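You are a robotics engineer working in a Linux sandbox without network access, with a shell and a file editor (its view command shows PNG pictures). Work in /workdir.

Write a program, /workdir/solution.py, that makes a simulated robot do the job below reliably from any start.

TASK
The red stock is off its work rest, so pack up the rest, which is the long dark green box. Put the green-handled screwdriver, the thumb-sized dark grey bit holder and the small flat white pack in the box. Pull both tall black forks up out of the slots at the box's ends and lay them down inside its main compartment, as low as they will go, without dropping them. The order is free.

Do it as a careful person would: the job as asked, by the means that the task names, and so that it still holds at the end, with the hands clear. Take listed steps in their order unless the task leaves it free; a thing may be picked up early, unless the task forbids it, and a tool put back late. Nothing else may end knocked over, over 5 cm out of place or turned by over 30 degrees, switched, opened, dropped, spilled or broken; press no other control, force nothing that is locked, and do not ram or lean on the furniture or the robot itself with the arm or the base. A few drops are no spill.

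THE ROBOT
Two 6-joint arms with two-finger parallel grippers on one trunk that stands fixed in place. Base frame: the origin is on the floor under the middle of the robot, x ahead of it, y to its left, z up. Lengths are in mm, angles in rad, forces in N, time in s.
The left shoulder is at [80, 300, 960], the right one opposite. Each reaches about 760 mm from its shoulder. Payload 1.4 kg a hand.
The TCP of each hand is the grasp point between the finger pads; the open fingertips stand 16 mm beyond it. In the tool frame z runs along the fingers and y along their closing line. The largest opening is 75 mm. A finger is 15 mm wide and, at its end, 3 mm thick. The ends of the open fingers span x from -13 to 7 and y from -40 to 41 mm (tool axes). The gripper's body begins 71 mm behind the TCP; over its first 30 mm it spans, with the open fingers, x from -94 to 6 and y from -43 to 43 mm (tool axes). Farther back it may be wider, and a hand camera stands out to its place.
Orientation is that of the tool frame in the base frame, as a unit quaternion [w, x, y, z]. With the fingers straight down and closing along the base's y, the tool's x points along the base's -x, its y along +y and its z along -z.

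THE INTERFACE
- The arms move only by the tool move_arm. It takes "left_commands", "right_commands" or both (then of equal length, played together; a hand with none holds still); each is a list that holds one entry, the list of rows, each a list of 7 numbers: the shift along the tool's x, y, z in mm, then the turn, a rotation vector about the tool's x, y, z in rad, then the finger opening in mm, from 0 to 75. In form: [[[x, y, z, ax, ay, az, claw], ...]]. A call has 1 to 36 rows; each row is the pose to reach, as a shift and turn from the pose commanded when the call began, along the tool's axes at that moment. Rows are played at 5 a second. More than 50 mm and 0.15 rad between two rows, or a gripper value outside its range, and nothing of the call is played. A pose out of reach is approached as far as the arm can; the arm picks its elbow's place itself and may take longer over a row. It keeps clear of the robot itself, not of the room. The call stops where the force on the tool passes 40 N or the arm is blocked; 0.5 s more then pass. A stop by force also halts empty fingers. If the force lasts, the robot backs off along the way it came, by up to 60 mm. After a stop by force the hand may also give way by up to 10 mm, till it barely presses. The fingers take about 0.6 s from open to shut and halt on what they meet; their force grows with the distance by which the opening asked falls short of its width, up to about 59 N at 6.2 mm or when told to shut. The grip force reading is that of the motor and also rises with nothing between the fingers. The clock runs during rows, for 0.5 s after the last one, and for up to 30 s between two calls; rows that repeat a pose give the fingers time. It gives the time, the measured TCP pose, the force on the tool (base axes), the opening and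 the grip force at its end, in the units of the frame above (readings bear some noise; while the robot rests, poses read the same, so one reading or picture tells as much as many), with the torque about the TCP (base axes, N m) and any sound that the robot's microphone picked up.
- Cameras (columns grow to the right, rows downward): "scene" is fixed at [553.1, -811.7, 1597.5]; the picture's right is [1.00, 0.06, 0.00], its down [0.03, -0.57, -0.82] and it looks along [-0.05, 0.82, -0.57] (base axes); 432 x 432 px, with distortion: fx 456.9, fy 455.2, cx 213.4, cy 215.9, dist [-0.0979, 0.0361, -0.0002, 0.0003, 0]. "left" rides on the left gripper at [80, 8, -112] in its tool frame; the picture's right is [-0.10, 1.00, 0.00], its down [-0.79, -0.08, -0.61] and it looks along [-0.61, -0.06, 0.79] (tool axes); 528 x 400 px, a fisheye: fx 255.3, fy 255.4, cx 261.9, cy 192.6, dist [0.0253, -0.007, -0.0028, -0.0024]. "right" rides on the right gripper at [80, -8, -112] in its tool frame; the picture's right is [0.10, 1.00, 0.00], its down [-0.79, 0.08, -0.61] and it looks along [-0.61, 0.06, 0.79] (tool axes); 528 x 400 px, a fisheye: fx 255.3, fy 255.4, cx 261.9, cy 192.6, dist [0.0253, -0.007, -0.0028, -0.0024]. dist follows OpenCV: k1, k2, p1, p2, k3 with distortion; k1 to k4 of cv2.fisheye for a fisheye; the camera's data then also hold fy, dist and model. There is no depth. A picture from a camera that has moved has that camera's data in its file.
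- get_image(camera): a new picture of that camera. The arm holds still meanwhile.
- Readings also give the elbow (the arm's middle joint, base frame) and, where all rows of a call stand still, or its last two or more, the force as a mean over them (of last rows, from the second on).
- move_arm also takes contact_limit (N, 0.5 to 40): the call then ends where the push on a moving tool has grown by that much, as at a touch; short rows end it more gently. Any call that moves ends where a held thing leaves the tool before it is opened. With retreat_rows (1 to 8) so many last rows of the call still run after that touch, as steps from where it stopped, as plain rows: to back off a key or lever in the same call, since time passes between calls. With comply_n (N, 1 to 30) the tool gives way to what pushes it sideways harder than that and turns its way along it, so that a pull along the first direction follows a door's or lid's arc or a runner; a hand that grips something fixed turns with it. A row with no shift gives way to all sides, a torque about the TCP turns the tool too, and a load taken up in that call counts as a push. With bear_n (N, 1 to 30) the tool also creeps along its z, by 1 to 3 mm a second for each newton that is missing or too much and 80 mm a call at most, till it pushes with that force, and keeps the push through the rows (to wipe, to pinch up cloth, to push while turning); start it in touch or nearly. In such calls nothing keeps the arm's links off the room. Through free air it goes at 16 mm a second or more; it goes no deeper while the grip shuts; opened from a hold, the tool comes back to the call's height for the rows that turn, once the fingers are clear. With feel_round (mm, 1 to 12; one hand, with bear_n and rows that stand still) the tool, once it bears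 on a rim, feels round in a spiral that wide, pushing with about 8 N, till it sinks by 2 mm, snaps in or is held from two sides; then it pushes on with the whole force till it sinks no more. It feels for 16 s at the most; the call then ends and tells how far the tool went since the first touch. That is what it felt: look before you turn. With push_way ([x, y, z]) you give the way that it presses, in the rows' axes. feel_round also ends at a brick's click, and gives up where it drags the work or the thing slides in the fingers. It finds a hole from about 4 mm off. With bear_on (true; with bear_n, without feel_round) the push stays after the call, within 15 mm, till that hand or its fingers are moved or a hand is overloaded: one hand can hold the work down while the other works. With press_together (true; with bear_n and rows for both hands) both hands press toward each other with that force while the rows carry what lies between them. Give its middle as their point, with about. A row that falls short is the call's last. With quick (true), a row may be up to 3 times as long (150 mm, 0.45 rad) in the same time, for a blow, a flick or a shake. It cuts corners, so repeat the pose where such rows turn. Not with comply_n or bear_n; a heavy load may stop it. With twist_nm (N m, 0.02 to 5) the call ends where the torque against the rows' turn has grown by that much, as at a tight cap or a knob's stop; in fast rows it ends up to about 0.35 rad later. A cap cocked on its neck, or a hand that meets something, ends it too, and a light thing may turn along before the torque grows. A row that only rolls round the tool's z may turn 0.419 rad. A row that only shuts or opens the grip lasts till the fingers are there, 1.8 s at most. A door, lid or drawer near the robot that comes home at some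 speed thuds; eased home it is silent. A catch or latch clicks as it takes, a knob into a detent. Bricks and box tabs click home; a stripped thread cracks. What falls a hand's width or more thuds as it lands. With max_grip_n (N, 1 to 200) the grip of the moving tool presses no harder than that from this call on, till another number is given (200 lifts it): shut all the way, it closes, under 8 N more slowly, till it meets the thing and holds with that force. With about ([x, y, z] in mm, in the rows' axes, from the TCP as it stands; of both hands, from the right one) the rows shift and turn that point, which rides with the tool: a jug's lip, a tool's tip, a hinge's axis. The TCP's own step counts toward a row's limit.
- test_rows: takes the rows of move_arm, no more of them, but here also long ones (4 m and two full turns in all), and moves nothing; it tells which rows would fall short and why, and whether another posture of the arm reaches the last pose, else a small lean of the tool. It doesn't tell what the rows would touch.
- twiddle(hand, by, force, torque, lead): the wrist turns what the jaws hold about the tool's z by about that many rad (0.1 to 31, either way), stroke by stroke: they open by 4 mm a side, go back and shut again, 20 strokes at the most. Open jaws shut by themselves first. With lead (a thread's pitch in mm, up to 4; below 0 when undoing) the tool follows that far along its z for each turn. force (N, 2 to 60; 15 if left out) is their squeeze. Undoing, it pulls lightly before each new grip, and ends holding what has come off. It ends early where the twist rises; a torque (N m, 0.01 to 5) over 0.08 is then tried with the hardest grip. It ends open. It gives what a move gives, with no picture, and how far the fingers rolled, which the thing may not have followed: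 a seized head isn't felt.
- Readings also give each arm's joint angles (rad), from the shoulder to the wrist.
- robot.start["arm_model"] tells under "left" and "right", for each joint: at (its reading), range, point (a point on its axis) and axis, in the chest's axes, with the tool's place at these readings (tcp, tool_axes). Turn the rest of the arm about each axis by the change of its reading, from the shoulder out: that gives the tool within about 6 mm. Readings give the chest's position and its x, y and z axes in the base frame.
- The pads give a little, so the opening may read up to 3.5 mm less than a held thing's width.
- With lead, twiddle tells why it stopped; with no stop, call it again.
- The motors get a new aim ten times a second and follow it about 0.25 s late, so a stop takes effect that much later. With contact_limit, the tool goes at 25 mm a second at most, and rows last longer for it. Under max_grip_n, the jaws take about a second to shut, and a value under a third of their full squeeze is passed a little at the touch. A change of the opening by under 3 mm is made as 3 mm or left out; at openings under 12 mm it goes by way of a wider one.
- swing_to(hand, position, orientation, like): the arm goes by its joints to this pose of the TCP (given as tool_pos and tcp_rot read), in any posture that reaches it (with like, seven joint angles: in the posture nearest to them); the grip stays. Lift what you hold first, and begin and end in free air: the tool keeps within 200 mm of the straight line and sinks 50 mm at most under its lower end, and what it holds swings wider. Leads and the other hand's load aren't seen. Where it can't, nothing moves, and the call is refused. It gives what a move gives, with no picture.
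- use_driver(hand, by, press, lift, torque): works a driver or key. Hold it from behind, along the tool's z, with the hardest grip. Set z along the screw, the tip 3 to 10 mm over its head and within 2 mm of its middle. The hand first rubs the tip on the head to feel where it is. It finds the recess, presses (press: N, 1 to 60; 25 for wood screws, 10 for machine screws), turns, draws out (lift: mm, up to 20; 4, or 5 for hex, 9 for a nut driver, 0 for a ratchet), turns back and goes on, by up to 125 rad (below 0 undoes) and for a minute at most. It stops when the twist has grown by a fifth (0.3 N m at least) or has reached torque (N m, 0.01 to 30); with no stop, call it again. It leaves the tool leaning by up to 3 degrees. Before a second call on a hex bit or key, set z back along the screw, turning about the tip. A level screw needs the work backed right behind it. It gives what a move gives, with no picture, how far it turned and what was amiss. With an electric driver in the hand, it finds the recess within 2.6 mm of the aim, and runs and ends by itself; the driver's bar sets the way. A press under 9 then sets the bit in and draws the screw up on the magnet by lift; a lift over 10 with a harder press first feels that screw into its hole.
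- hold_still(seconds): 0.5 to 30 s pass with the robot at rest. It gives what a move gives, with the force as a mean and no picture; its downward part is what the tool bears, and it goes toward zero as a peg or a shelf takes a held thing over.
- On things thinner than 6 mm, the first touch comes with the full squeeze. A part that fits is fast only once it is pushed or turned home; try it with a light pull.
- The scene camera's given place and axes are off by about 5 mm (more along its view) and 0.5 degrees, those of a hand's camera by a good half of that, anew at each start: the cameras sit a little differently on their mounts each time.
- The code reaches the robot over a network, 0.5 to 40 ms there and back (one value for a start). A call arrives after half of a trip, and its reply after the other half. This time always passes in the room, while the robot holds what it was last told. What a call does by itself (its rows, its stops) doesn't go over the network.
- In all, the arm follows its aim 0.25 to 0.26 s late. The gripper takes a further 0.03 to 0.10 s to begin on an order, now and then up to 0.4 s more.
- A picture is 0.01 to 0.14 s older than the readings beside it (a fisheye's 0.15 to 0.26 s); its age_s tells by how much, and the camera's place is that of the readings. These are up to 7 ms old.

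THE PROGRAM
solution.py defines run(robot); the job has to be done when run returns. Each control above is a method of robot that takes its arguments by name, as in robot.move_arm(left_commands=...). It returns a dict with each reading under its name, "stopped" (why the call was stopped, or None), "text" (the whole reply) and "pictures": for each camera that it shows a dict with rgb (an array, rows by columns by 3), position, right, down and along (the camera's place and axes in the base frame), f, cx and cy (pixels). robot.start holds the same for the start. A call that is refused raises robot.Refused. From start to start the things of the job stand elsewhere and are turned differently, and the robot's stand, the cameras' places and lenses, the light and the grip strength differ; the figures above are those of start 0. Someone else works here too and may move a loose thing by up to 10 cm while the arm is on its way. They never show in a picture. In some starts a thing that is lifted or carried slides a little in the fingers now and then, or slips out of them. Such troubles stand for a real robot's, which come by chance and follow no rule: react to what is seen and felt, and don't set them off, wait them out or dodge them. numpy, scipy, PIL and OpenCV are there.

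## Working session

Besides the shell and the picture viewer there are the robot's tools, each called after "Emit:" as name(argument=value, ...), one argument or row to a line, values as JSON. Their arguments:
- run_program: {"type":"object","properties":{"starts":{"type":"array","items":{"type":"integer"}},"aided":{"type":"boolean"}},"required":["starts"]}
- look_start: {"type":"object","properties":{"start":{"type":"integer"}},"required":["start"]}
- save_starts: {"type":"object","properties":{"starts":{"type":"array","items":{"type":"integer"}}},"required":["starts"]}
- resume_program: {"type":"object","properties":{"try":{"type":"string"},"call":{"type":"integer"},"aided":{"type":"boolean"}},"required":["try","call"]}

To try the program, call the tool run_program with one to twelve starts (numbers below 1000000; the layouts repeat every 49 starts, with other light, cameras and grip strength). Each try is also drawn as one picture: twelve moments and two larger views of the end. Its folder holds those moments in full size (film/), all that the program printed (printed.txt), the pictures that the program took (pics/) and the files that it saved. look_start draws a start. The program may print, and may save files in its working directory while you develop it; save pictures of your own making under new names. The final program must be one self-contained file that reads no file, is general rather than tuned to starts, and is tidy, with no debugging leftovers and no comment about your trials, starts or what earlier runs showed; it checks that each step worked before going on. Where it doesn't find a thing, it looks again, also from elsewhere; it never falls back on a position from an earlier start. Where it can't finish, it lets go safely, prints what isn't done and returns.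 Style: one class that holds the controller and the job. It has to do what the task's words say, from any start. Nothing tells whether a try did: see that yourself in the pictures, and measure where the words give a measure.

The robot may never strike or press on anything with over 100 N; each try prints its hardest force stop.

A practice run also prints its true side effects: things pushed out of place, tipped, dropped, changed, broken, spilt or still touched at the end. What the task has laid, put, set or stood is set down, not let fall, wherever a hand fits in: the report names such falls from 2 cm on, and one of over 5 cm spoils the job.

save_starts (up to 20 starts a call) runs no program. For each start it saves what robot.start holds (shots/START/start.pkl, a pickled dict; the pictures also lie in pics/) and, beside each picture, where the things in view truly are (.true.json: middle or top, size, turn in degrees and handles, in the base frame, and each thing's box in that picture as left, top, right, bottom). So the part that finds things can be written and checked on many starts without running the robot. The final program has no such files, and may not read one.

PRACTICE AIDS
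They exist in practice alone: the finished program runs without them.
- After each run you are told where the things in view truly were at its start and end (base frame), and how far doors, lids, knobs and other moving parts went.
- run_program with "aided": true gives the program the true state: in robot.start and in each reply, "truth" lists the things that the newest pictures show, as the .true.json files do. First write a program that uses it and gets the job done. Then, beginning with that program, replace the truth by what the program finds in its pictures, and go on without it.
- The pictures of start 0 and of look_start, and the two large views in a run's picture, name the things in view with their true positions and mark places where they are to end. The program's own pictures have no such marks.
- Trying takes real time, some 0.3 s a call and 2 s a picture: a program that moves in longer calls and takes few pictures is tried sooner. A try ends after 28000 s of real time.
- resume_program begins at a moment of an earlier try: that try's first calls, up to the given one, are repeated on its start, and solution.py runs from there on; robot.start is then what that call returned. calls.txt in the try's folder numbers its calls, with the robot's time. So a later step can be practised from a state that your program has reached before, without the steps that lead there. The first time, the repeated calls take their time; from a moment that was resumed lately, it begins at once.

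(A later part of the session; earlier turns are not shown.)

Emit:
run_program(
  starts=[983,984,992,993,996,997,1000,1003,1006,1016,1019,1020],
)

```text
start 983: the program ran to its end; ended at 977 s after 493 calls; force stops 0; side effects: none; picture: runs/025_start983/film.png
truly, at the start (base frame, mm): green hex driver middle [371.0, 236.0, 911.0], turned -90.0 degrees; green range box middle [630.0, 60.0, 957.0], turned -90.0 degrees; grey bit holder middle [467.0, 3.0, 926.0], turned 102.0 degrees; white patch pack middle [423.0, 50.0, 925.0], turned 145.0 degrees; narrow rest fork middle [628.0, -200.0, 1065.0], turned -90.0 degrees; wide rest fork middle [628.0, 313.0, 1059.0], turned -90.0 degrees; bore solvent bottle middle [450.0, 500.0, 940.0], turned -90.0 degrees; yellow rag middle [440.0, 515.0, 946.0], its own corners [[429.0, 446.0, 933.0], [426.0, 565.0, 902.0], [459.0, 564.0, 901.0], [488.0, 488.0, 972.0]], 42% lying open; gun oil spray can middle [634.0, 176.0, 942.0], turned -3.0 degrees; top tool unit drawer middle [562.0, 465.0, 779.0], slid to 0.0 (shut 0.0, open 475.0); barrelled rifle action middle [402.0, -897.0, 919.0], turned -90.0 degrees; red rifle stock middle [509.0, -792.0, 923.0], turned -90.0 degrees; white degreaser can middle [648.0, 57.0, 938.0], turned -64.0 degrees; flat black jag case middle [706.0, 191.0, 923.0], turned -90.0 degrees; steel parts tray middle [650.0, -420.0, 909.0], turned -94.0 degrees
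truly, at the end (base frame, mm): green hex driver middle [722.0, 15.0, 923.0], turned 179.0 degrees; green range box middle [630.0, 60.0, 957.0], turned -90.0 degrees; grey bit holder middle [574.0, 171.0, 938.0], turned -110.0 degrees; white patch pack middle [571.0, 132.0, 937.0], turned 96.0 degrees; narrow rest fork middle [653.0, -48.0, 949.0], turned 72.0 degrees; wide rest fork middle [661.0, -57.0, 924.0], turned -81.0 degrees; yellow rag middle [440.0, 515.0, 946.0], its own corners [[429.0, 446.0, 933.0], [426.0, 565.0, 902.0], [459.0, 564.0, 901.0], [488.0, 488.0, 972.0]], 42% lying open; bore solvent bottle middle [450.0, 500.0, 940.0], turned -90.0 degrees
truly, parts that move: top tool unit drawer slides from 0 (shut) to 475 (open) mm: 0 at the start, 0 to 0 on the way, 0 at the end; oil spray button slides from 0 (shut) to 3 (open) mm: -0 at the start, -0 to -0 on the way, -0 at the end; second tool unit drawer slides from 0 (shut) to 475 (open) mm: 0 at the start, 0 to 0 on the way, 0 at the end; left counter cupboard door turns from 0 (shut) to 108 (open) degrees: 0 at the start, 0 to 0 on the way, 0 at the end
All is packed.

start 984: the program ran to its end; ended at 969 s after 511 calls; force stops 0; side effects: none; picture: runs/025_start984/film.png
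truly, at the start (base frame, mm): green hex driver middle [371.0, 286.0, 911.0], turned -90.0 degrees; green range box middle [630.0, 110.0, 957.0], turned -90.0 degrees; grey bit holder middle [447.0, 134.0, 926.0], turned -69.0 degrees; white patch pack middle [409.0, -81.0, 925.0], turned -88.0 degrees; narrow rest fork middle [628.0, -150.0, 1065.0], turned -90.0 degrees; wide rest fork middle [628.0, 363.0, 1059.0], turned -90.0 degrees; bore solvent bottle middle [450.0, 550.0, 940.0], turned -90.0 degrees; yellow rag middle [440.0, 565.0, 946.0], its own corners [[429.0, 496.0, 933.0], [426.0, 615.0, 902.0], [459.0, 614.0, 901.0], [488.0, 538.0, 972.0]], 42% lying open; gun oil spray can middle [634.0, 226.0, 942.0], turned -3.0 degrees; barrelled rifle action middle [402.0, -847.0, 919.0], turned -90.0 degrees; red rifle stock middle [509.0, -742.0, 923.0], turned -90.0 degrees; oil spray button middle [630.0, 146.0, 942.0], slid to -0.0 (shut 0.0, open 3.0); white degreaser can middle [648.0, 107.0, 938.0], turned -64.0 degrees; top tool unit drawer middle [562.0, 515.0, 779.0], slid to 0.0 (shut 0.0, open 475.0); flat black jag case middle [706.0, 241.0, 923.0], turned -90.0 degrees; degreaser cap middle [695.0, 130.0, 938.0], turned -64.0 degrees
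truly, at the end (base frame, mm): green hex driver middle [722.0, 70.0, 923.0], turned 180.0 degrees; green range box middle [630.0, 110.0, 957.0], turned -90.0 degrees; grey bit holder middle [562.0, 205.0, 938.0], turned -68.0 degrees; white patch pack middle [566.0, 257.0, 937.0], turned -90.0 degrees; narrow rest fork middle [673.0, -4.0, 949.0], turned -56.0 degrees; wide rest fork middle [658.0, -8.0, 924.0], turned -54.0 degrees; yellow rag middle [440.0, 565.0, 946.0], its own corners [[429.0, 496.0, 933.0], [426.0, 615.0, 902.0], [459.0, 614.0, 901.0], [488.0, 538.0, 972.0]], 42% lying open; bore solvent bottle middle [450.0, 550.0, 940.0], turned -90.0 degrees
truly, parts that move: oil spray button slides from 0 (shut) to 3 (open) mm: -0 at the start, -0 to -0 on the way, -0 at the end; top tool unit drawer slides from 0 (shut) to 475 (open) mm: 0 at the start, 0 to 0 on the way, 0 at the end; second tool unit drawer slides from 0 (shut) to 475 (open) mm: 0 at the start, 0 to 0 on the way, 0 at the end; left counter cupboard door turns from 0 (shut) to 108 (open) degrees: 0 at the start, 0 to 0 on the way, 0 at the end
All is packed.

start 992: the program ran to its end; ended at 1019 s after 521 calls; force stops 0; side effects: none; picture: runs/025_start992/film.png
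truly, at the start (base frame, mm): green hex driver middle [421.0, 286.0, 911.0], turned -90.0 degrees; green range box middle [680.0, 110.0, 957.0], turned -90.0 degrees; grey bit holder middle [392.0, 129.0, 926.0], turned 148.0 degrees; white patch pack middle [469.0, 19.0, 925.0], turned 100.0 degrees; narrow rest fork middle [678.0, -150.0, 1065.0], turned -90.0 degrees; wide rest fork middle [678.0, 363.0, 1059.0], turned -90.0 degrees; yellow rag middle [490.0, 565.0, 946.0], its own corners [[479.0, 496.0, 933.0], [476.0, 615.0, 902.0], [509.0, 614.0, 901.0], [538.0, 538.0, 972.0]], 42% lying open; top tool unit drawer middle [612.0, 515.0, 779.0], slid to 0.0 (shut 0.0, open 475.0); right counter cupboard door middle [414.0, -382.0, 511.0], turned to 0.0 degrees (shut 0.0, open 108.0); steel parts tray middle [700.0, -370.0, 909.0], turned -94.0 degrees; job card middle [672.0, 680.0, 900.0], its own corners [[631.0, 741.0, 900.0], [637.0, 615.0, 900.0], [713.0, 619.0, 900.0], [707.0, 745.0, 900.0]], 100% lying open; second tool unit drawer middle [612.0, 515.0, 635.0], slid to 0.0 (shut 0.0, open 475.0)
truly, at the end (base frame, mm): green hex driver middle [773.0, 40.0, 923.0], turned 2.0 degrees; green range box middle [680.0, 110.0, 957.0], turned -90.0 degrees; grey bit holder middle [621.0, 253.0, 938.0], turned 143.0 degrees; white patch pack middle [619.0, 213.0, 937.0], turned 90.0 degrees; narrow rest fork middle [716.0, -5.0, 949.0], turned 149.0 degrees; wide rest fork middle [705.0, -9.0, 924.0], turned -45.0 degrees; yellow rag middle [490.0, 565.0, 946.0], its own corners [[479.0, 496.0, 933.0], [476.0, 615.0, 902.0], [509.0, 614.0, 901.0], [538.0, 538.0, 972.0]], 42% lying open; bore solvent bottle middle [500.0, 550.0, 940.0], turned -90.0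 degrees
truly, parts that move: top tool unit drawer slides from 0 (shut) to 475 (open) mm: 0 at the start, 0 to 0 on the way, 0 at the end; right counter cupboard door turns from 0 (shut) to 108 (open) degrees: 0 at the start, 0 to 0 on the way, 0 at the end; second tool unit drawer slides from 0 (shut) to 475 (open) mm: 0 at the start, 0 to 0 on the way, 0 at the end; oil spray button slides from 0 (shut) to 3 (open) mm: -0 at the start, -0 to -0 on the way, -0 at the end; left counter cupboard door turns from 0 (shut) to 108 (open) degrees: 0 at the start, 0 to 0 on the way, 0 at the end
All is packed.

start 993: the program ran to its end; ended at 1060 s after 538 calls; force stops 0; side effects: none; picture: runs/025_start993/film.png
truly, at the start (base frame, mm): green hex driver middle [371.0, 136.0, 911.0], turned -90.0 degrees; green range box middle [630.0, -40.0, 957.0], turned -90.0 degrees; grey bit holder middle [435.0, 74.0, 926.0], turned 58.0 degrees; white patch pack middle [465.0, -269.0, 925.0], turned 92.0 degrees; narrow rest fork middle [628.0, -300.0, 1065.0], turned -90.0 degrees; wide rest fork middle [628.0, 213.0, 1059.0], turned -90.0 degrees; yellow rag middle [440.0, 415.0, 946.0], its own corners [[429.0, 346.0, 933.0], [426.0, 465.0, 902.0], [459.0, 464.0, 901.0], [488.0, 388.0, 972.0]], 42% lying open; bore solvent bottle middle [450.0, 400.0, 940.0], turned -90.0 degrees; top tool unit drawer middle [562.0, 365.0, 779.0], slid to 0.0 (shut 0.0, open 475.0); gun oil spray can middle [634.0, 76.0, 942.0], turned -3.0 degrees; job card middle [622.0, 530.0, 900.0], its own corners [[581.0, 591.0, 900.0], [587.0, 465.0, 900.0], [663.0, 469.0, 900.0], [657.0, 595.0, 900.0]], 100% lying open; steel parts tray middle [650.0, -520.0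, 909.0], turned -94.0 degrees
truly, at the end (base frame, mm): green hex driver middle [723.0, -133.0, 923.0], turned -180.0 degrees; green range box middle [630.0, -40.0, 957.0], turned -90.0 degrees; grey bit holder middle [569.0, 105.0, 938.0], turned 156.0 degrees; white patch pack middle [571.0, 24.0, 937.0], turned 97.0 degrees; narrow rest fork middle [627.0, -105.0, 965.0], turned 103.0 degrees; wide rest fork middle [654.0, -155.0, 924.0], turned 117.0 degrees; yellow rag middle [440.0, 415.0, 946.0], its own corners [[429.0, 346.0, 933.0], [426.0, 465.0, 902.0], [459.0, 464.0, 901.0], [488.0, 388.0, 972.0]], 42% lying open; bore solvent bottle middle [450.0, 400.0, 940.0], turned -90.0 degrees
truly, parts that move: top tool unit drawer slides from 0 (shut) to 475 (open) mm: 0 at the start, 0 to 0 on the way, 0 at the end; oil spray button slides from 0 (shut) to 3 (open) mm: -0 at the start, -0 to -0 on the way, -0 at the end; ink pad lid turns from 0 (shut) to 150 (open) degrees: 150 at the start, 150 to 150 on the way, 150 at the end
All is packed.

start 996: the program ran to its end; ended at 969 s after 500 calls; force stops 0; side effects: none; picture: runs/025_start996/film.png
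truly, at the start (base frame, mm): green hex driver middle [421.0, 336.0, 911.0], turned -90.0 degrees; green range box middle [680.0, 160.0, 957.0], turned -90.0 degrees; grey bit holder middle [509.0, 219.0, 926.0], turned -42.0 degrees; white patch pack middle [498.0, 119.0, 925.0], turned 8.0 degrees; narrow rest fork middle [678.0, -100.0, 1065.0], turned -90.0 degrees; wide rest fork middle [678.0, 413.0, 1059.0], turned -90.0 degrees; yellow rag middle [490.0, 615.0, 946.0], its own corners [[479.0, 546.0, 933.0], [476.0, 665.0, 902.0], [509.0, 664.0, 901.0], [538.0, 588.0, 972.0]], 42% lying open; top tool unit drawer middle [612.0, 565.0, 779.0], slid to 0.0 (shut 0.0, open 475.0); right counter cupboard door middle [414.0, -332.0, 511.0], turned to 0.0 degrees (shut 0.0, open 108.0); steel parts tray middle [700.0, -320.0, 909.0], turned -94.0 degrees; red rifle stock middle [559.0, -692.0, 923.0], turned -90.0 degrees; barrelled rifle action middle [452.0, -797.0, 919.0], turned -90.0 degrees; second tool unit drawer middle [612.0, 565.0, 635.0], slid to 0.0 (shut 0.0, open 475.0); job card middle [672.0, 730.0, 900.0], its own corners [[631.0, 791.0, 900.0], [637.0, 665.0, 900.0], [713.0, 669.0, 900.0], [707.0, 795.0, 900.0]], 100% lying open
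truly, at the end (base frame, mm): green hex driver middle [774.0, 44.0, 923.0], turned -4.0 degrees; green range box middle [680.0, 160.0, 957.0], turned -90.0 degrees; grey bit holder middle [617.0, 306.0, 938.0], turned -43.0 degrees; white patch pack middle [621.0, 245.0, 937.0], turned 0.0 degrees; narrow rest fork middle [714.0, 50.0, 949.0], turned -34.0 degrees; wide rest fork middle [706.0, 47.0, 924.0], turned -45.0 degrees; yellow rag middle [490.0, 615.0, 946.0], its own corners [[479.0, 546.0, 933.0], [476.0, 665.0, 902.0], [509.0, 664.0, 901.0], [538.0, 588.0, 972.0]], 42% lying open; bore solvent bottle middle [500.0, 600.0, 940.0], turned -90.0 degrees; barrelled rifle action middle [452.0, -797.0, 919.0], turned -90.0 degrees
truly, parts that move: top tool unit drawer slides from 0 (shut) to 475 (open) mm: 0 at the start, 0 to 0 on the way, 0 at the end; right counter cupboard door turns from 0 (shut) to 108 (open) degrees: 0 at the start, 0 to 0 on the way, 0 at the end; second tool unit drawer slides from 0 (shut) to 475 (open) mm: 0 at the start, 0 to 0 on the way, 0 at the end; oil spray button slides from 0 (shut) to 3 (open) mm: -0 at the start, -0 to -0 on the way, -0 at the end; left counter cupboard door turns from 0 (shut) to 108 (open) degrees: 0 at the start, 0 to 0 on the way, 0 at the end
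All is packed.

start 997: the program ran to its end; ended at 962 s after 480 calls; force stops 0; side effects: none; picture: runs/025_start997/film.png
truly, at the start (base frame, mm): green hex driver middle [421.0, 286.0, 911.0], turned -90.0 degrees; green range box middle [680.0, 110.0, 957.0], turned -90.0 degrees; grey bit holder middle [405.0, 211.0, 926.0], turned -53.0 degrees; white patch pack middle [422.0, -29.0, 925.0], turned -123.0 degrees; narrow rest fork middle [678.0, -150.0, 1065.0], turned -90.0 degrees; wide rest fork middle [678.0, 363.0, 1059.0], turned -90.0 degrees; yellow rag middle [490.0, 565.0, 946.0], its own corners [[479.0, 496.0, 933.0], [476.0, 615.0, 902.0], [509.0, 614.0, 901.0], [538.0, 538.0, 972.0]], 42% lying open; bore solvent bottle middle [500.0, 550.0, 940.0], turned -90.0 degrees; top tool unit drawer middle [612.0, 515.0, 779.0], slid to 0.0 (shut 0.0, open 475.0); right counter cupboard door middle [414.0, -382.0, 511.0], turned to 0.0 degrees (shut 0.0, open 108.0); steel parts tray middle [700.0, -370.0, 909.0], turned -94.0 degrees; job card middle [672.0, 680.0, 900.0], its own corners [[631.0, 741.0, 900.0], [637.0, 615.0, 900.0], [713.0, 619.0, 900.0], [707.0, 745.0, 900.0]], 100% lying open; second tool unit drawer middle [612.0, 515.0, 635.0], slid to 0.0 (shut 0.0, open 475.0)
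truly, at the end (base frame, mm): green hex driver middle [775.0, -10.0, 923.0], turned 3.0 degrees; green range box middle [680.0, 110.0, 957.0], turned -90.0 degrees; grey bit holder middle [620.0, 258.0, 938.0], turned -106.0 degrees; white patch pack middle [621.0, 214.0, 937.0], turned -90.0 degrees; narrow rest fork middle [720.0, -3.0, 949.0], turned 140.0 degrees; wide rest fork middle [707.0, -5.0, 924.0], turned -51.0 degrees; yellow rag middle [490.0, 565.0, 946.0], its own corners [[479.0, 496.0, 933.0], [476.0, 615.0, 902.0], [509.0, 614.0, 901.0], [538.0, 538.0, 972.0]], 42% lying open; bore solvent bottle middle [500.0, 550.0, 940.0], turned -90.0 degrees
truly, parts that move: top tool unit drawer slides from 0 (shut) to 475 (open) mm: 0 at the start, 0 to 0 on the way, 0 at the end; right counter cupboard door turns from 0 (shut) to 108 (open) degrees: 0 at the start, 0 to 0 on the way, 0 at the end; second tool unit drawer slides from 0 (shut) to 475 (open) mm: 0 at the start, 0 to 0 on the way, 0 at the end; oil spray button slides from 0 (shut) to 3 (open) mm: -0 at the start, -0 to -0 on the way, -0 at the end; left counter cupboard door turns from 0 (shut) to 108 (open) degrees: 0 at the start, 0 to 0 on the way, 0 at the end
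All is packed.

start 1000: the program ran to its end; ended at 1035 s after 515 calls; force stops 1, the hardest at 40 N; side effects: none; picture: runs/025_start1000/film.png
truly, at the start (base frame, mm): green hex driver middle [421.0, 286.0, 911.0], turned -90.0 degrees; green range box middle [680.0, 110.0, 957.0], turned -90.0 degrees; grey bit holder middle [456.0, 87.0, 926.0], turned 155.0 degrees; white patch pack middle [497.0, -26.0, 925.0], turned -66.0 degrees; narrow rest fork middle [678.0, -150.0, 1065.0], turned -90.0 degrees; wide rest fork middle [678.0, 363.0, 1059.0], turned -90.0 degrees; yellow rag middle [490.0, 565.0, 946.0], its own corners [[479.0, 496.0, 933.0], [476.0, 615.0, 902.0], [509.0, 614.0, 901.0], [538.0, 538.0, 972.0]], 42% lying open; bore solvent bottle middle [500.0, 550.0, 940.0], turned -90.0 degrees; top tool unit drawer middle [612.0, 515.0, 779.0], slid to 0.0 (shut 0.0, open 475.0); job card middle [672.0, 680.0, 900.0], its own corners [[631.0, 741.0, 900.0], [637.0, 615.0, 900.0], [713.0, 619.0, 900.0], [707.0, 745.0, 900.0]], 100% lying open; right counter cupboard door middle [414.0, -382.0, 511.0], turned to 0.0 degrees (shut 0.0, open 108.0); steel parts tray middle [700.0, -370.0, 909.0], turned -94.0 degrees; second tool unit drawer middle [612.0, 515.0, 635.0], slid to 0.0 (shut 0.0, open 475.0)
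truly, at the end (base frame, mm): green hex driver middle [772.0, 53.0, 923.0], turned 7.0 degrees; green range box middle [680.0, 110.0, 957.0], turned -90.0 degrees; grey bit holder middle [610.0, 184.0, 938.0], turned -166.0 degrees; white patch pack middle [617.0, 262.0, 937.0], turned -91.0 degrees; narrow rest fork middle [719.0, -9.0, 949.0], turned 94.0 degrees; wide rest fork middle [703.0, -7.0, 924.0], turned -67.0 degrees; yellow rag middle [490.0, 565.0, 946.0], its own corners [[479.0, 496.0, 933.0], [476.0, 615.0, 902.0], [509.0, 614.0, 901.0], [538.0, 538.0, 972.0]], 42% lying open; bore solvent bottle middle [500.0, 550.0, 940.0], turned -90.0 degrees
truly, parts that move: top tool unit drawer slides from 0 (shut) to 475 (open) mm: 0 at the start, 0 to 0 on the way, 0 at the end; right counter cupboard door turns from 0 (shut) to 108 (open) degrees: 0 at the start, 0 to 0 on the way, 0 at the end; second tool unit drawer slides from 0 (shut) to 475 (open) mm: 0 at the start, 0 to 0 on the way, 0 at the end; oil spray button slides from 0 (shut) to 3 (open) mm: -0 at the start, -0 to -0 on the way, -0 at the end; left counter cupboard door turns from 0 (shut) to 108 (open) degrees: 0 at the start, 0 to 0 on the way, 0 at the end
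All is packed.

start 1003: the program ran to its end; ended at 934 s after 479 calls; force stops 2, the hardest at 40 N; side effects: none; picture: runs/025_start1003/film.png
truly, at the start (base frame, mm): green hex driver middle [421.0, 86.0, 911.0], turned -90.0 degrees; green range box middle [680.0, -90.0, 957.0], turned -90.0 degrees; grey bit holder middle [401.0, -87.0, 926.0], turned -20.0 degrees; white patch pack middle [404.0, -250.0, 925.0], turned 46.0 degrees; narrow rest fork middle [678.0, -350.0, 1065.0], turned -90.0 degrees; wide rest fork middle [678.0, 163.0, 1059.0], turned -90.0 degrees; yellow rag middle [490.0, 365.0, 946.0], its own corners [[479.0, 296.0, 933.0], [476.0, 415.0, 902.0], [509.0, 414.0, 901.0], [538.0, 338.0, 972.0]], 42% lying open; bore solvent bottle middle [500.0, 350.0, 940.0], turned -90.0 degrees; top tool unit drawer middle [612.0, 315.0, 779.0], slid to 0.0 (shut 0.0, open 475.0); second tool unit drawer middle [612.0, 315.0, 635.0], slid to 0.0 (shut 0.0, open 475.0); job card middle [672.0, 480.0, 900.0], its own corners [[631.0, 541.0, 900.0], [637.0, 415.0, 900.0], [713.0, 419.0, 900.0], [707.0, 545.0, 900.0]], 100% lying open; left counter cupboard door middle [414.0, -186.0, 511.0], turned to 0.0 degrees (shut 0.0, open 108.0); right counter cupboard door middle [414.0, -582.0, 511.0], turned to 0.0 degrees (shut 0.0, open 108.0)
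truly, at the end (base frame, mm): green hex driver middle [775.0, -231.0, 923.0], turned -177.0 degrees; green range box middle [680.0, -90.0, 957.0], turned -90.0 degrees; grey bit holder middle [630.0, 50.0, 938.0], turned 1.0 degrees; white patch pack middle [627.0, -19.0, 937.0], turned 97.0 degrees; narrow rest fork middle [705.0, -200.0, 949.0], turned 127.0 degrees; wide rest fork middle [705.0, -197.0, 924.0], turned 125.0 degrees; yellow rag middle [490.0, 365.0, 946.0], its own corners [[479.0, 296.0, 933.0], [476.0, 415.0, 902.0], [509.0, 414.0, 901.0], [538.0, 338.0, 972.0]], 42% lying open
truly, parts that move: top tool unit drawer slides from 0 (shut) to 475 (open) mm: 0 at the start, 0 to 0 on the way, 0 at the end; second tool unit drawer slides from 0 (shut) to 475 (open) mm: 0 at the start, 0 to 0 on the way, 0 at the end; left counter cupboard door turns from 0 (shut) to 108 (open) degrees: 0 at the start, 0 to 0 on the way, 0 at the end; right counter cupboard door turns from 0 (shut) to 108 (open) degrees: 0 at the start, 0 to 0 on the way, 0 at the end; oil spray button slides from 0 (shut) to 3 (open) mm: -0 at the start, -0 to -0 on the way, -0 at the end
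All is packed.

start 1006: the program ran to its end; ended at 1017 s after 515 calls; force stops 0; side effects: none; picture: runs/025_start1006/film.png
truly, at the start (base frame, mm): green hex driver middle [421.0, 286.0, 911.0], turned -90.0 degrees; green range box middle [680.0, 110.0, 957.0], turned -90.0 degrees; grey bit holder middle [404.0, 42.0, 926.0], turned 86.0 degrees; white patch pack middle [454.0, 3.0, 925.0], turned -68.0 degrees; narrow rest fork middle [678.0, -150.0, 1065.0], turned -90.0 degrees; wide rest fork middle [678.0, 363.0, 1059.0], turned -90.0 degrees; yellow rag middle [490.0, 565.0, 946.0], its own corners [[479.0, 496.0, 933.0], [476.0, 615.0, 902.0], [509.0, 614.0, 901.0], [538.0, 538.0, 972.0]], 42% lying open; bore solvent bottle middle [500.0, 550.0, 940.0], turned -90.0 degrees; top tool unit drawer middle [612.0, 515.0, 779.0], slid to 0.0 (shut 0.0, open 475.0); right counter cupboard door middle [414.0, -382.0, 511.0], turned to 0.0 degrees (shut 0.0, open 108.0); job card middle [672.0, 680.0, 900.0], its own corners [[631.0, 741.0, 900.0], [637.0, 615.0, 900.0], [713.0, 619.0, 900.0], [707.0, 745.0, 900.0]], 100% lying open; second tool unit drawer middle [612.0, 515.0, 635.0], slid to 0.0 (shut 0.0, open 475.0)
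truly, at the end (base frame, mm): green hex driver middle [772.0, 43.0, 923.0], turned 3.0 degrees; green range box middle [680.0, 110.0, 957.0], turned -90.0 degrees; grey bit holder middle [621.0, 253.0, 938.0], turned 43.0 degrees; white patch pack middle [620.0, 211.0, 937.0], turned -87.0 degrees; narrow rest fork middle [697.0, -8.0, 949.0], turned 89.0 degrees; wide rest fork middle [706.0, -9.0, 924.0], turned -76.0 degrees; yellow rag middle [490.0, 565.0, 946.0], its own corners [[479.0, 496.0, 933.0], [476.0, 615.0, 902.0], [509.0, 614.0, 901.0], [538.0, 538.0, 972.0]], 42% lying open; bore solvent bottle middle [500.0, 550.0, 940.0], turned -90.0 degrees
truly, parts that move: top tool unit drawer slides from 0 (shut) to 475 (open) mm: 0 at the start, 0 to 0 on the way, 0 at the end; right counter cupboard door turns from 0 (shut) to 108 (open) degrees: 0 at the start, 0 to 0 on the way, 0 at the end; second tool unit drawer slides from 0 (shut) to 475 (open) mm: 0 at the start, 0 to 0 on the way, 0 at the end; oil spray button slides from 0 (shut) to 3 (open) mm: -0 at the start, -0 to -0 on the way, -0 at the end; left counter cupboard door turns from 0 (shut) to 108 (open) degrees: 0 at the start, 0 to 0 on the way, 0 at the end; ink pad lid turns from 0 (shut) to 150 (open) degrees: 150 at the start, 150 to 150 on the way, 150 at the end
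All is packed.

start 1016: the program ran to its end; ended at 1014 s after 531 calls; force stops 0; side effects: none; picture: runs/025_start1016/film.png
truly, at the start (base frame, mm): green hex driver middle [371.0, 136.0, 911.0], turned -90.0 degrees; green range box middle [630.0, -40.0, 957.0], turned -90.0 degrees; grey bit holder middle [413.0, -94.0, 926.0], turned 25.0 degrees; white patch pack middle [353.0, -258.0, 925.0], turned 68.0 degrees; narrow rest fork middle [628.0, -300.0, 1065.0], turned -90.0 degrees; wide rest fork middle [628.0, 213.0, 1059.0], turned -90.0 degrees; yellow rag middle [440.0, 415.0, 946.0], its own corners [[429.0, 346.0, 933.0], [426.0, 465.0, 902.0], [459.0, 464.0, 901.0], [488.0, 388.0, 972.0]], 42% lying open; bore solvent bottle middle [450.0, 400.0, 940.0], turned -90.0 degrees; top tool unit drawer middle [562.0, 365.0, 779.0], slid to 0.0 (shut 0.0, open 475.0); gun oil spray can middle [634.0, 76.0, 942.0], turned -3.0 degrees; job card middle [622.0, 530.0, 900.0], its own corners [[581.0, 591.0, 900.0], [587.0, 465.0, 900.0], [663.0, 469.0, 900.0], [657.0, 595.0, 900.0]], 100% lying open; steel parts tray middle [650.0, -520.0, 909.0], turned -94.0 degrees
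truly, at the end (base frame, mm): green hex driver middle [720.0, -153.0, 923.0], turned 179.0 degrees; green range box middle [630.0, -40.0, 957.0], turned -90.0 degrees; grey bit holder middle [564.0, 29.0, 938.0], turned -6.0 degrees; white patch pack middle [565.0, 64.0, 934.0], turned 102.0 degrees; narrow rest fork middle [639.0, -156.0, 949.0], turned -102.0 degrees; wide rest fork middle [654.0, -156.0, 924.0], turned 86.0 degrees; yellow rag middle [440.0, 415.0, 946.0], its own corners [[429.0, 346.0, 933.0], [426.0, 465.0, 902.0], [459.0, 464.0, 901.0], [488.0, 388.0, 972.0]], 42% lying open; bore solvent bottle middle [450.0, 400.0, 940.0], turned -90.0 degrees
truly, parts that move: top tool unit drawer slides from 0 (shut) to 475 (open) mm: 0 at the start, 0 to 0 on the way, 0 at the end; oil spray button slides from 0 (shut) to 3 (open) mm: -0 at the start, -0 to -0 on the way, -0 at the end; left counter cupboard door turns from 0 (shut) to 108 (open) degrees: 0 at the start, 0 to 0 on the way, 0 at the end
All is packed.

start 1019: the program ran to its end; ended at 977 s after 484 calls; force stops 0; side effects: none; picture: runs/025_start1019/film.png
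truly, at the start (base frame, mm): green hex driver middle [421.0, 86.0, 911.0], turned -90.0 degrees; green range box middle [680.0, -90.0, 957.0], turned -90.0 degrees; grey bit holder middle [389.0, -168.0, 926.0], turned 17.0 degrees; white patch pack middle [478.0, -149.0, 925.0], turned -62.0 degrees; narrow rest fork middle [678.0, -350.0, 1065.0], turned -90.0 degrees; wide rest fork middle [678.0, 163.0, 1059.0], turned -90.0 degrees; yellow rag middle [490.0, 365.0, 946.0], its own corners [[479.0, 296.0, 933.0], [476.0, 415.0, 902.0], [509.0, 414.0, 901.0], [538.0, 338.0, 972.0]], 42% lying open; bore solvent bottle middle [500.0, 350.0, 940.0], turned -90.0 degrees; top tool unit drawer middle [612.0, 315.0, 779.0], slid to 0.0 (shut 0.0, open 475.0); second tool unit drawer middle [612.0, 315.0, 635.0], slid to 0.0 (shut 0.0, open 475.0); left counter cupboard door middle [414.0, -186.0, 511.0], turned to 0.0 degrees (shut 0.0, open 108.0); job card middle [672.0, 480.0, 900.0], its own corners [[631.0, 541.0, 900.0], [637.0, 415.0, 900.0], [713.0, 419.0, 900.0], [707.0, 545.0, 900.0]], 100% lying open; white degreaser can middle [698.0, -93.0, 938.0], turned -64.0 degrees
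truly, at the end (base frame, mm): green hex driver middle [778.0, -220.0, 923.0], turned 179.0 degrees; green range box middle [682.0, -90.0, 957.0], turned -90.0 degrees; grey bit holder middle [616.0, 54.0, 938.0], turned 114.0 degrees; white patch pack middle [630.0, -15.0, 937.0], turned -83.0 degrees; narrow rest fork middle [710.0, -197.0, 949.0], turned -93.0 degrees; wide rest fork middle [708.0, -193.0, 924.0], turned 80.0 degrees; yellow rag middle [490.0, 365.0, 946.0], its own corners [[479.0, 296.0, 933.0], [476.0, 415.0, 902.0], [509.0, 414.0, 901.0], [538.0, 338.0, 972.0]], 42% lying open; bore solvent bottle middle [500.0, 350.0, 940.0], turned -90.0 degrees
truly, parts that move: top tool unit drawer slides from 0 (shut) to 475 (open) mm: 0 at the start, 0 to 0 on the way, 0 at the end; second tool unit drawer slides from 0 (shut) to 475 (open) mm: 0 at the start, 0 to 0 on the way, 0 at the end; left counter cupboard door turns from 0 (shut) to 108 (open) degrees: 0 at the start, 0 to 0 on the way, 0 at the end; oil spray button slides from 0 (shut) to 3 (open) mm: -0 at the start, -0 to -0 on the way, -0 at the end
All is packed.

start 1020: the program ran to its end; ended at 1257 s after 623 calls; force stops 0; side effects: none; picture: runs/025_start1020/film.png
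truly, at the start (base frame, mm): green hex driver middle [421.0, 186.0, 911.0], turned -90.0 degrees; green range box middle [680.0, 10.0, 957.0], turned -90.0 degrees; grey bit holder middle [510.0, 107.0, 926.0], turned -124.0 degrees; white patch pack middle [471.0, 6.0, 925.0], turned -13.0 degrees; narrow rest fork middle [678.0, -250.0, 1065.0], turned -90.0 degrees; wide rest fork middle [678.0, 263.0, 1059.0], turned -90.0 degrees; bore solvent bottle middle [500.0, 450.0, 940.0], turned -90.0 degrees; yellow rag middle [490.0, 465.0, 946.0], its own corners [[479.0, 396.0, 933.0], [476.0, 515.0, 902.0], [509.0, 514.0, 901.0], [538.0, 438.0, 972.0]], 42% lying open; top tool unit drawer middle [612.0, 415.0, 779.0], slid to 0.0 (shut 0.0, open 475.0); second tool unit drawer middle [612.0, 415.0, 635.0], slid to 0.0 (shut 0.0, open 475.0); gun oil spray can middle [684.0, 126.0, 942.0], turned -3.0 degrees; right counter cupboard door middle [414.0, -482.0, 511.0], turned to 0.0 degrees (shut 0.0, open 108.0); steel parts tray middle [700.0, -470.0, 909.0], turned -94.0 degrees; left counter cupboard door middle [414.0, -86.0, 511.0], turned to 0.0 degrees (shut 0.0, open 108.0)
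truly, at the end (base frame, mm): green hex driver middle [637.0, -92.0, 923.0], turned 170.0 degrees; green range box middle [680.0, 10.0, 957.0], turned -90.0 degrees; grey bit holder middle [614.0, 155.0, 938.0], turned -126.0 degrees; white patch pack middle [623.0, 113.0, 937.0], turned 89.0 degrees; narrow rest fork middle [721.0, -106.0, 949.0], turned -99.0 degrees; wide rest fork middle [726.0, -101.0, 924.0], turned 85.0 degrees; yellow rag middle [490.0, 465.0, 946.0], its own corners [[479.0, 396.0, 933.0], [476.0, 515.0, 902.0], [509.0, 514.0, 901.0], [538.0, 438.0, 972.0]], 42% lying open; bore solvent bottle middle [500.0, 450.0, 940.0], turned -90.0 degrees
truly, parts that move: top tool unit drawer slides from 0 (shut) to 475 (open) mm: 0 at the start, 0 to 0 on the way, 0 at the end; second tool unit drawer slides from 0 (shut) to 475 (open) mm: 0 at the start, 0 to 0 on the way, 0 at the end; right counter cupboard door turns from 0 (shut) to 108 (open) degrees: 0 at the start, 0 to 0 on the way, 0 at the end; left counter cupboard door turns from 0 (shut) to 108 (open) degrees: 0 at the start, 0 to 0 on the way, 0 at the end; oil spray button slides from 0 (shut) to 3 (open) mm: -0 at the start, -0 to -0 on the way, -0 at the end; ink pad lid turns from 0 (shut) to 150 (open) degrees: 150 at the start, 150 to 150 on the way, 150 at the end
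All is packed.
```

```bash
cd /workdir; md5sum solution.py; ls runs | tail -14; for s in 1000 1003 993; do echo "== $s"; ls runs/025_start$s; cat runs/025_start$s/printed.txt; done
```

```text
a94540351a73759a886710e46a5ca104  solution.py
024_start158
024_start184
025_start1000
025_start1003
025_start1006
025_start1016
025_start1019
025_start1020
025_start983
025_start984
025_start992
025_start993
025_start996
025_start997
== 1000
calls.txt
film
film.png
pics
printed.txt
solution.py
All is packed.
== 1003
calls.txt
film
film.png
pics
printed.txt
solution.py
All is packed.
== 993
calls.txt
film
film.png
pics
printed.txt
solution.py
All is packed.
```

```bash
cd /workdir; for s in 1000 1003; do echo "== $s"; wc -l runs/025_start$s/calls.txt; grep -n -i -E "force|stop|block" runs/025_start$s/calls.txt | cut -c1-260 | head -60; done
```

```text
== 1000
515 runs/025_start1000/calls.txt
== 1003
479 runs/025_start1003/calls.txt
```

```bash
cd /workdir; head -30 runs/025_start1000/calls.txt | cut -c1-250
```

```text
1 1.3 s get_image
2 4.9 s move_arm
3 6.8 s move_arm
4 7.9 s move_arm
5 9.9 s move_arm
6 12.4 s move_arm
7 16.2 s move_arm
8 17.4 s hold_still
9 17.4 s get_image
10 21.5 s move_arm
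11 22.8 s hold_still
12 22.8 s get_image
13 27.7 s move_arm
14 28.9 s hold_still
15 29.0 s get_image
16 32.9 s move_arm
17 34.1 s hold_still
18 34.1 s get_image
19 39.2 s move_arm
20 40.4 s hold_still
21 40.4 s get_image
22 47.7 s move_arm
23 48.9 s hold_still
24 48.9 s get_image
25 54.1 s move_arm
26 58.4 s move_arm
27 59.6 s hold_still
28 59.7 s get_image
29 66.3 s move_arm
30 68.8 s move_arm
```

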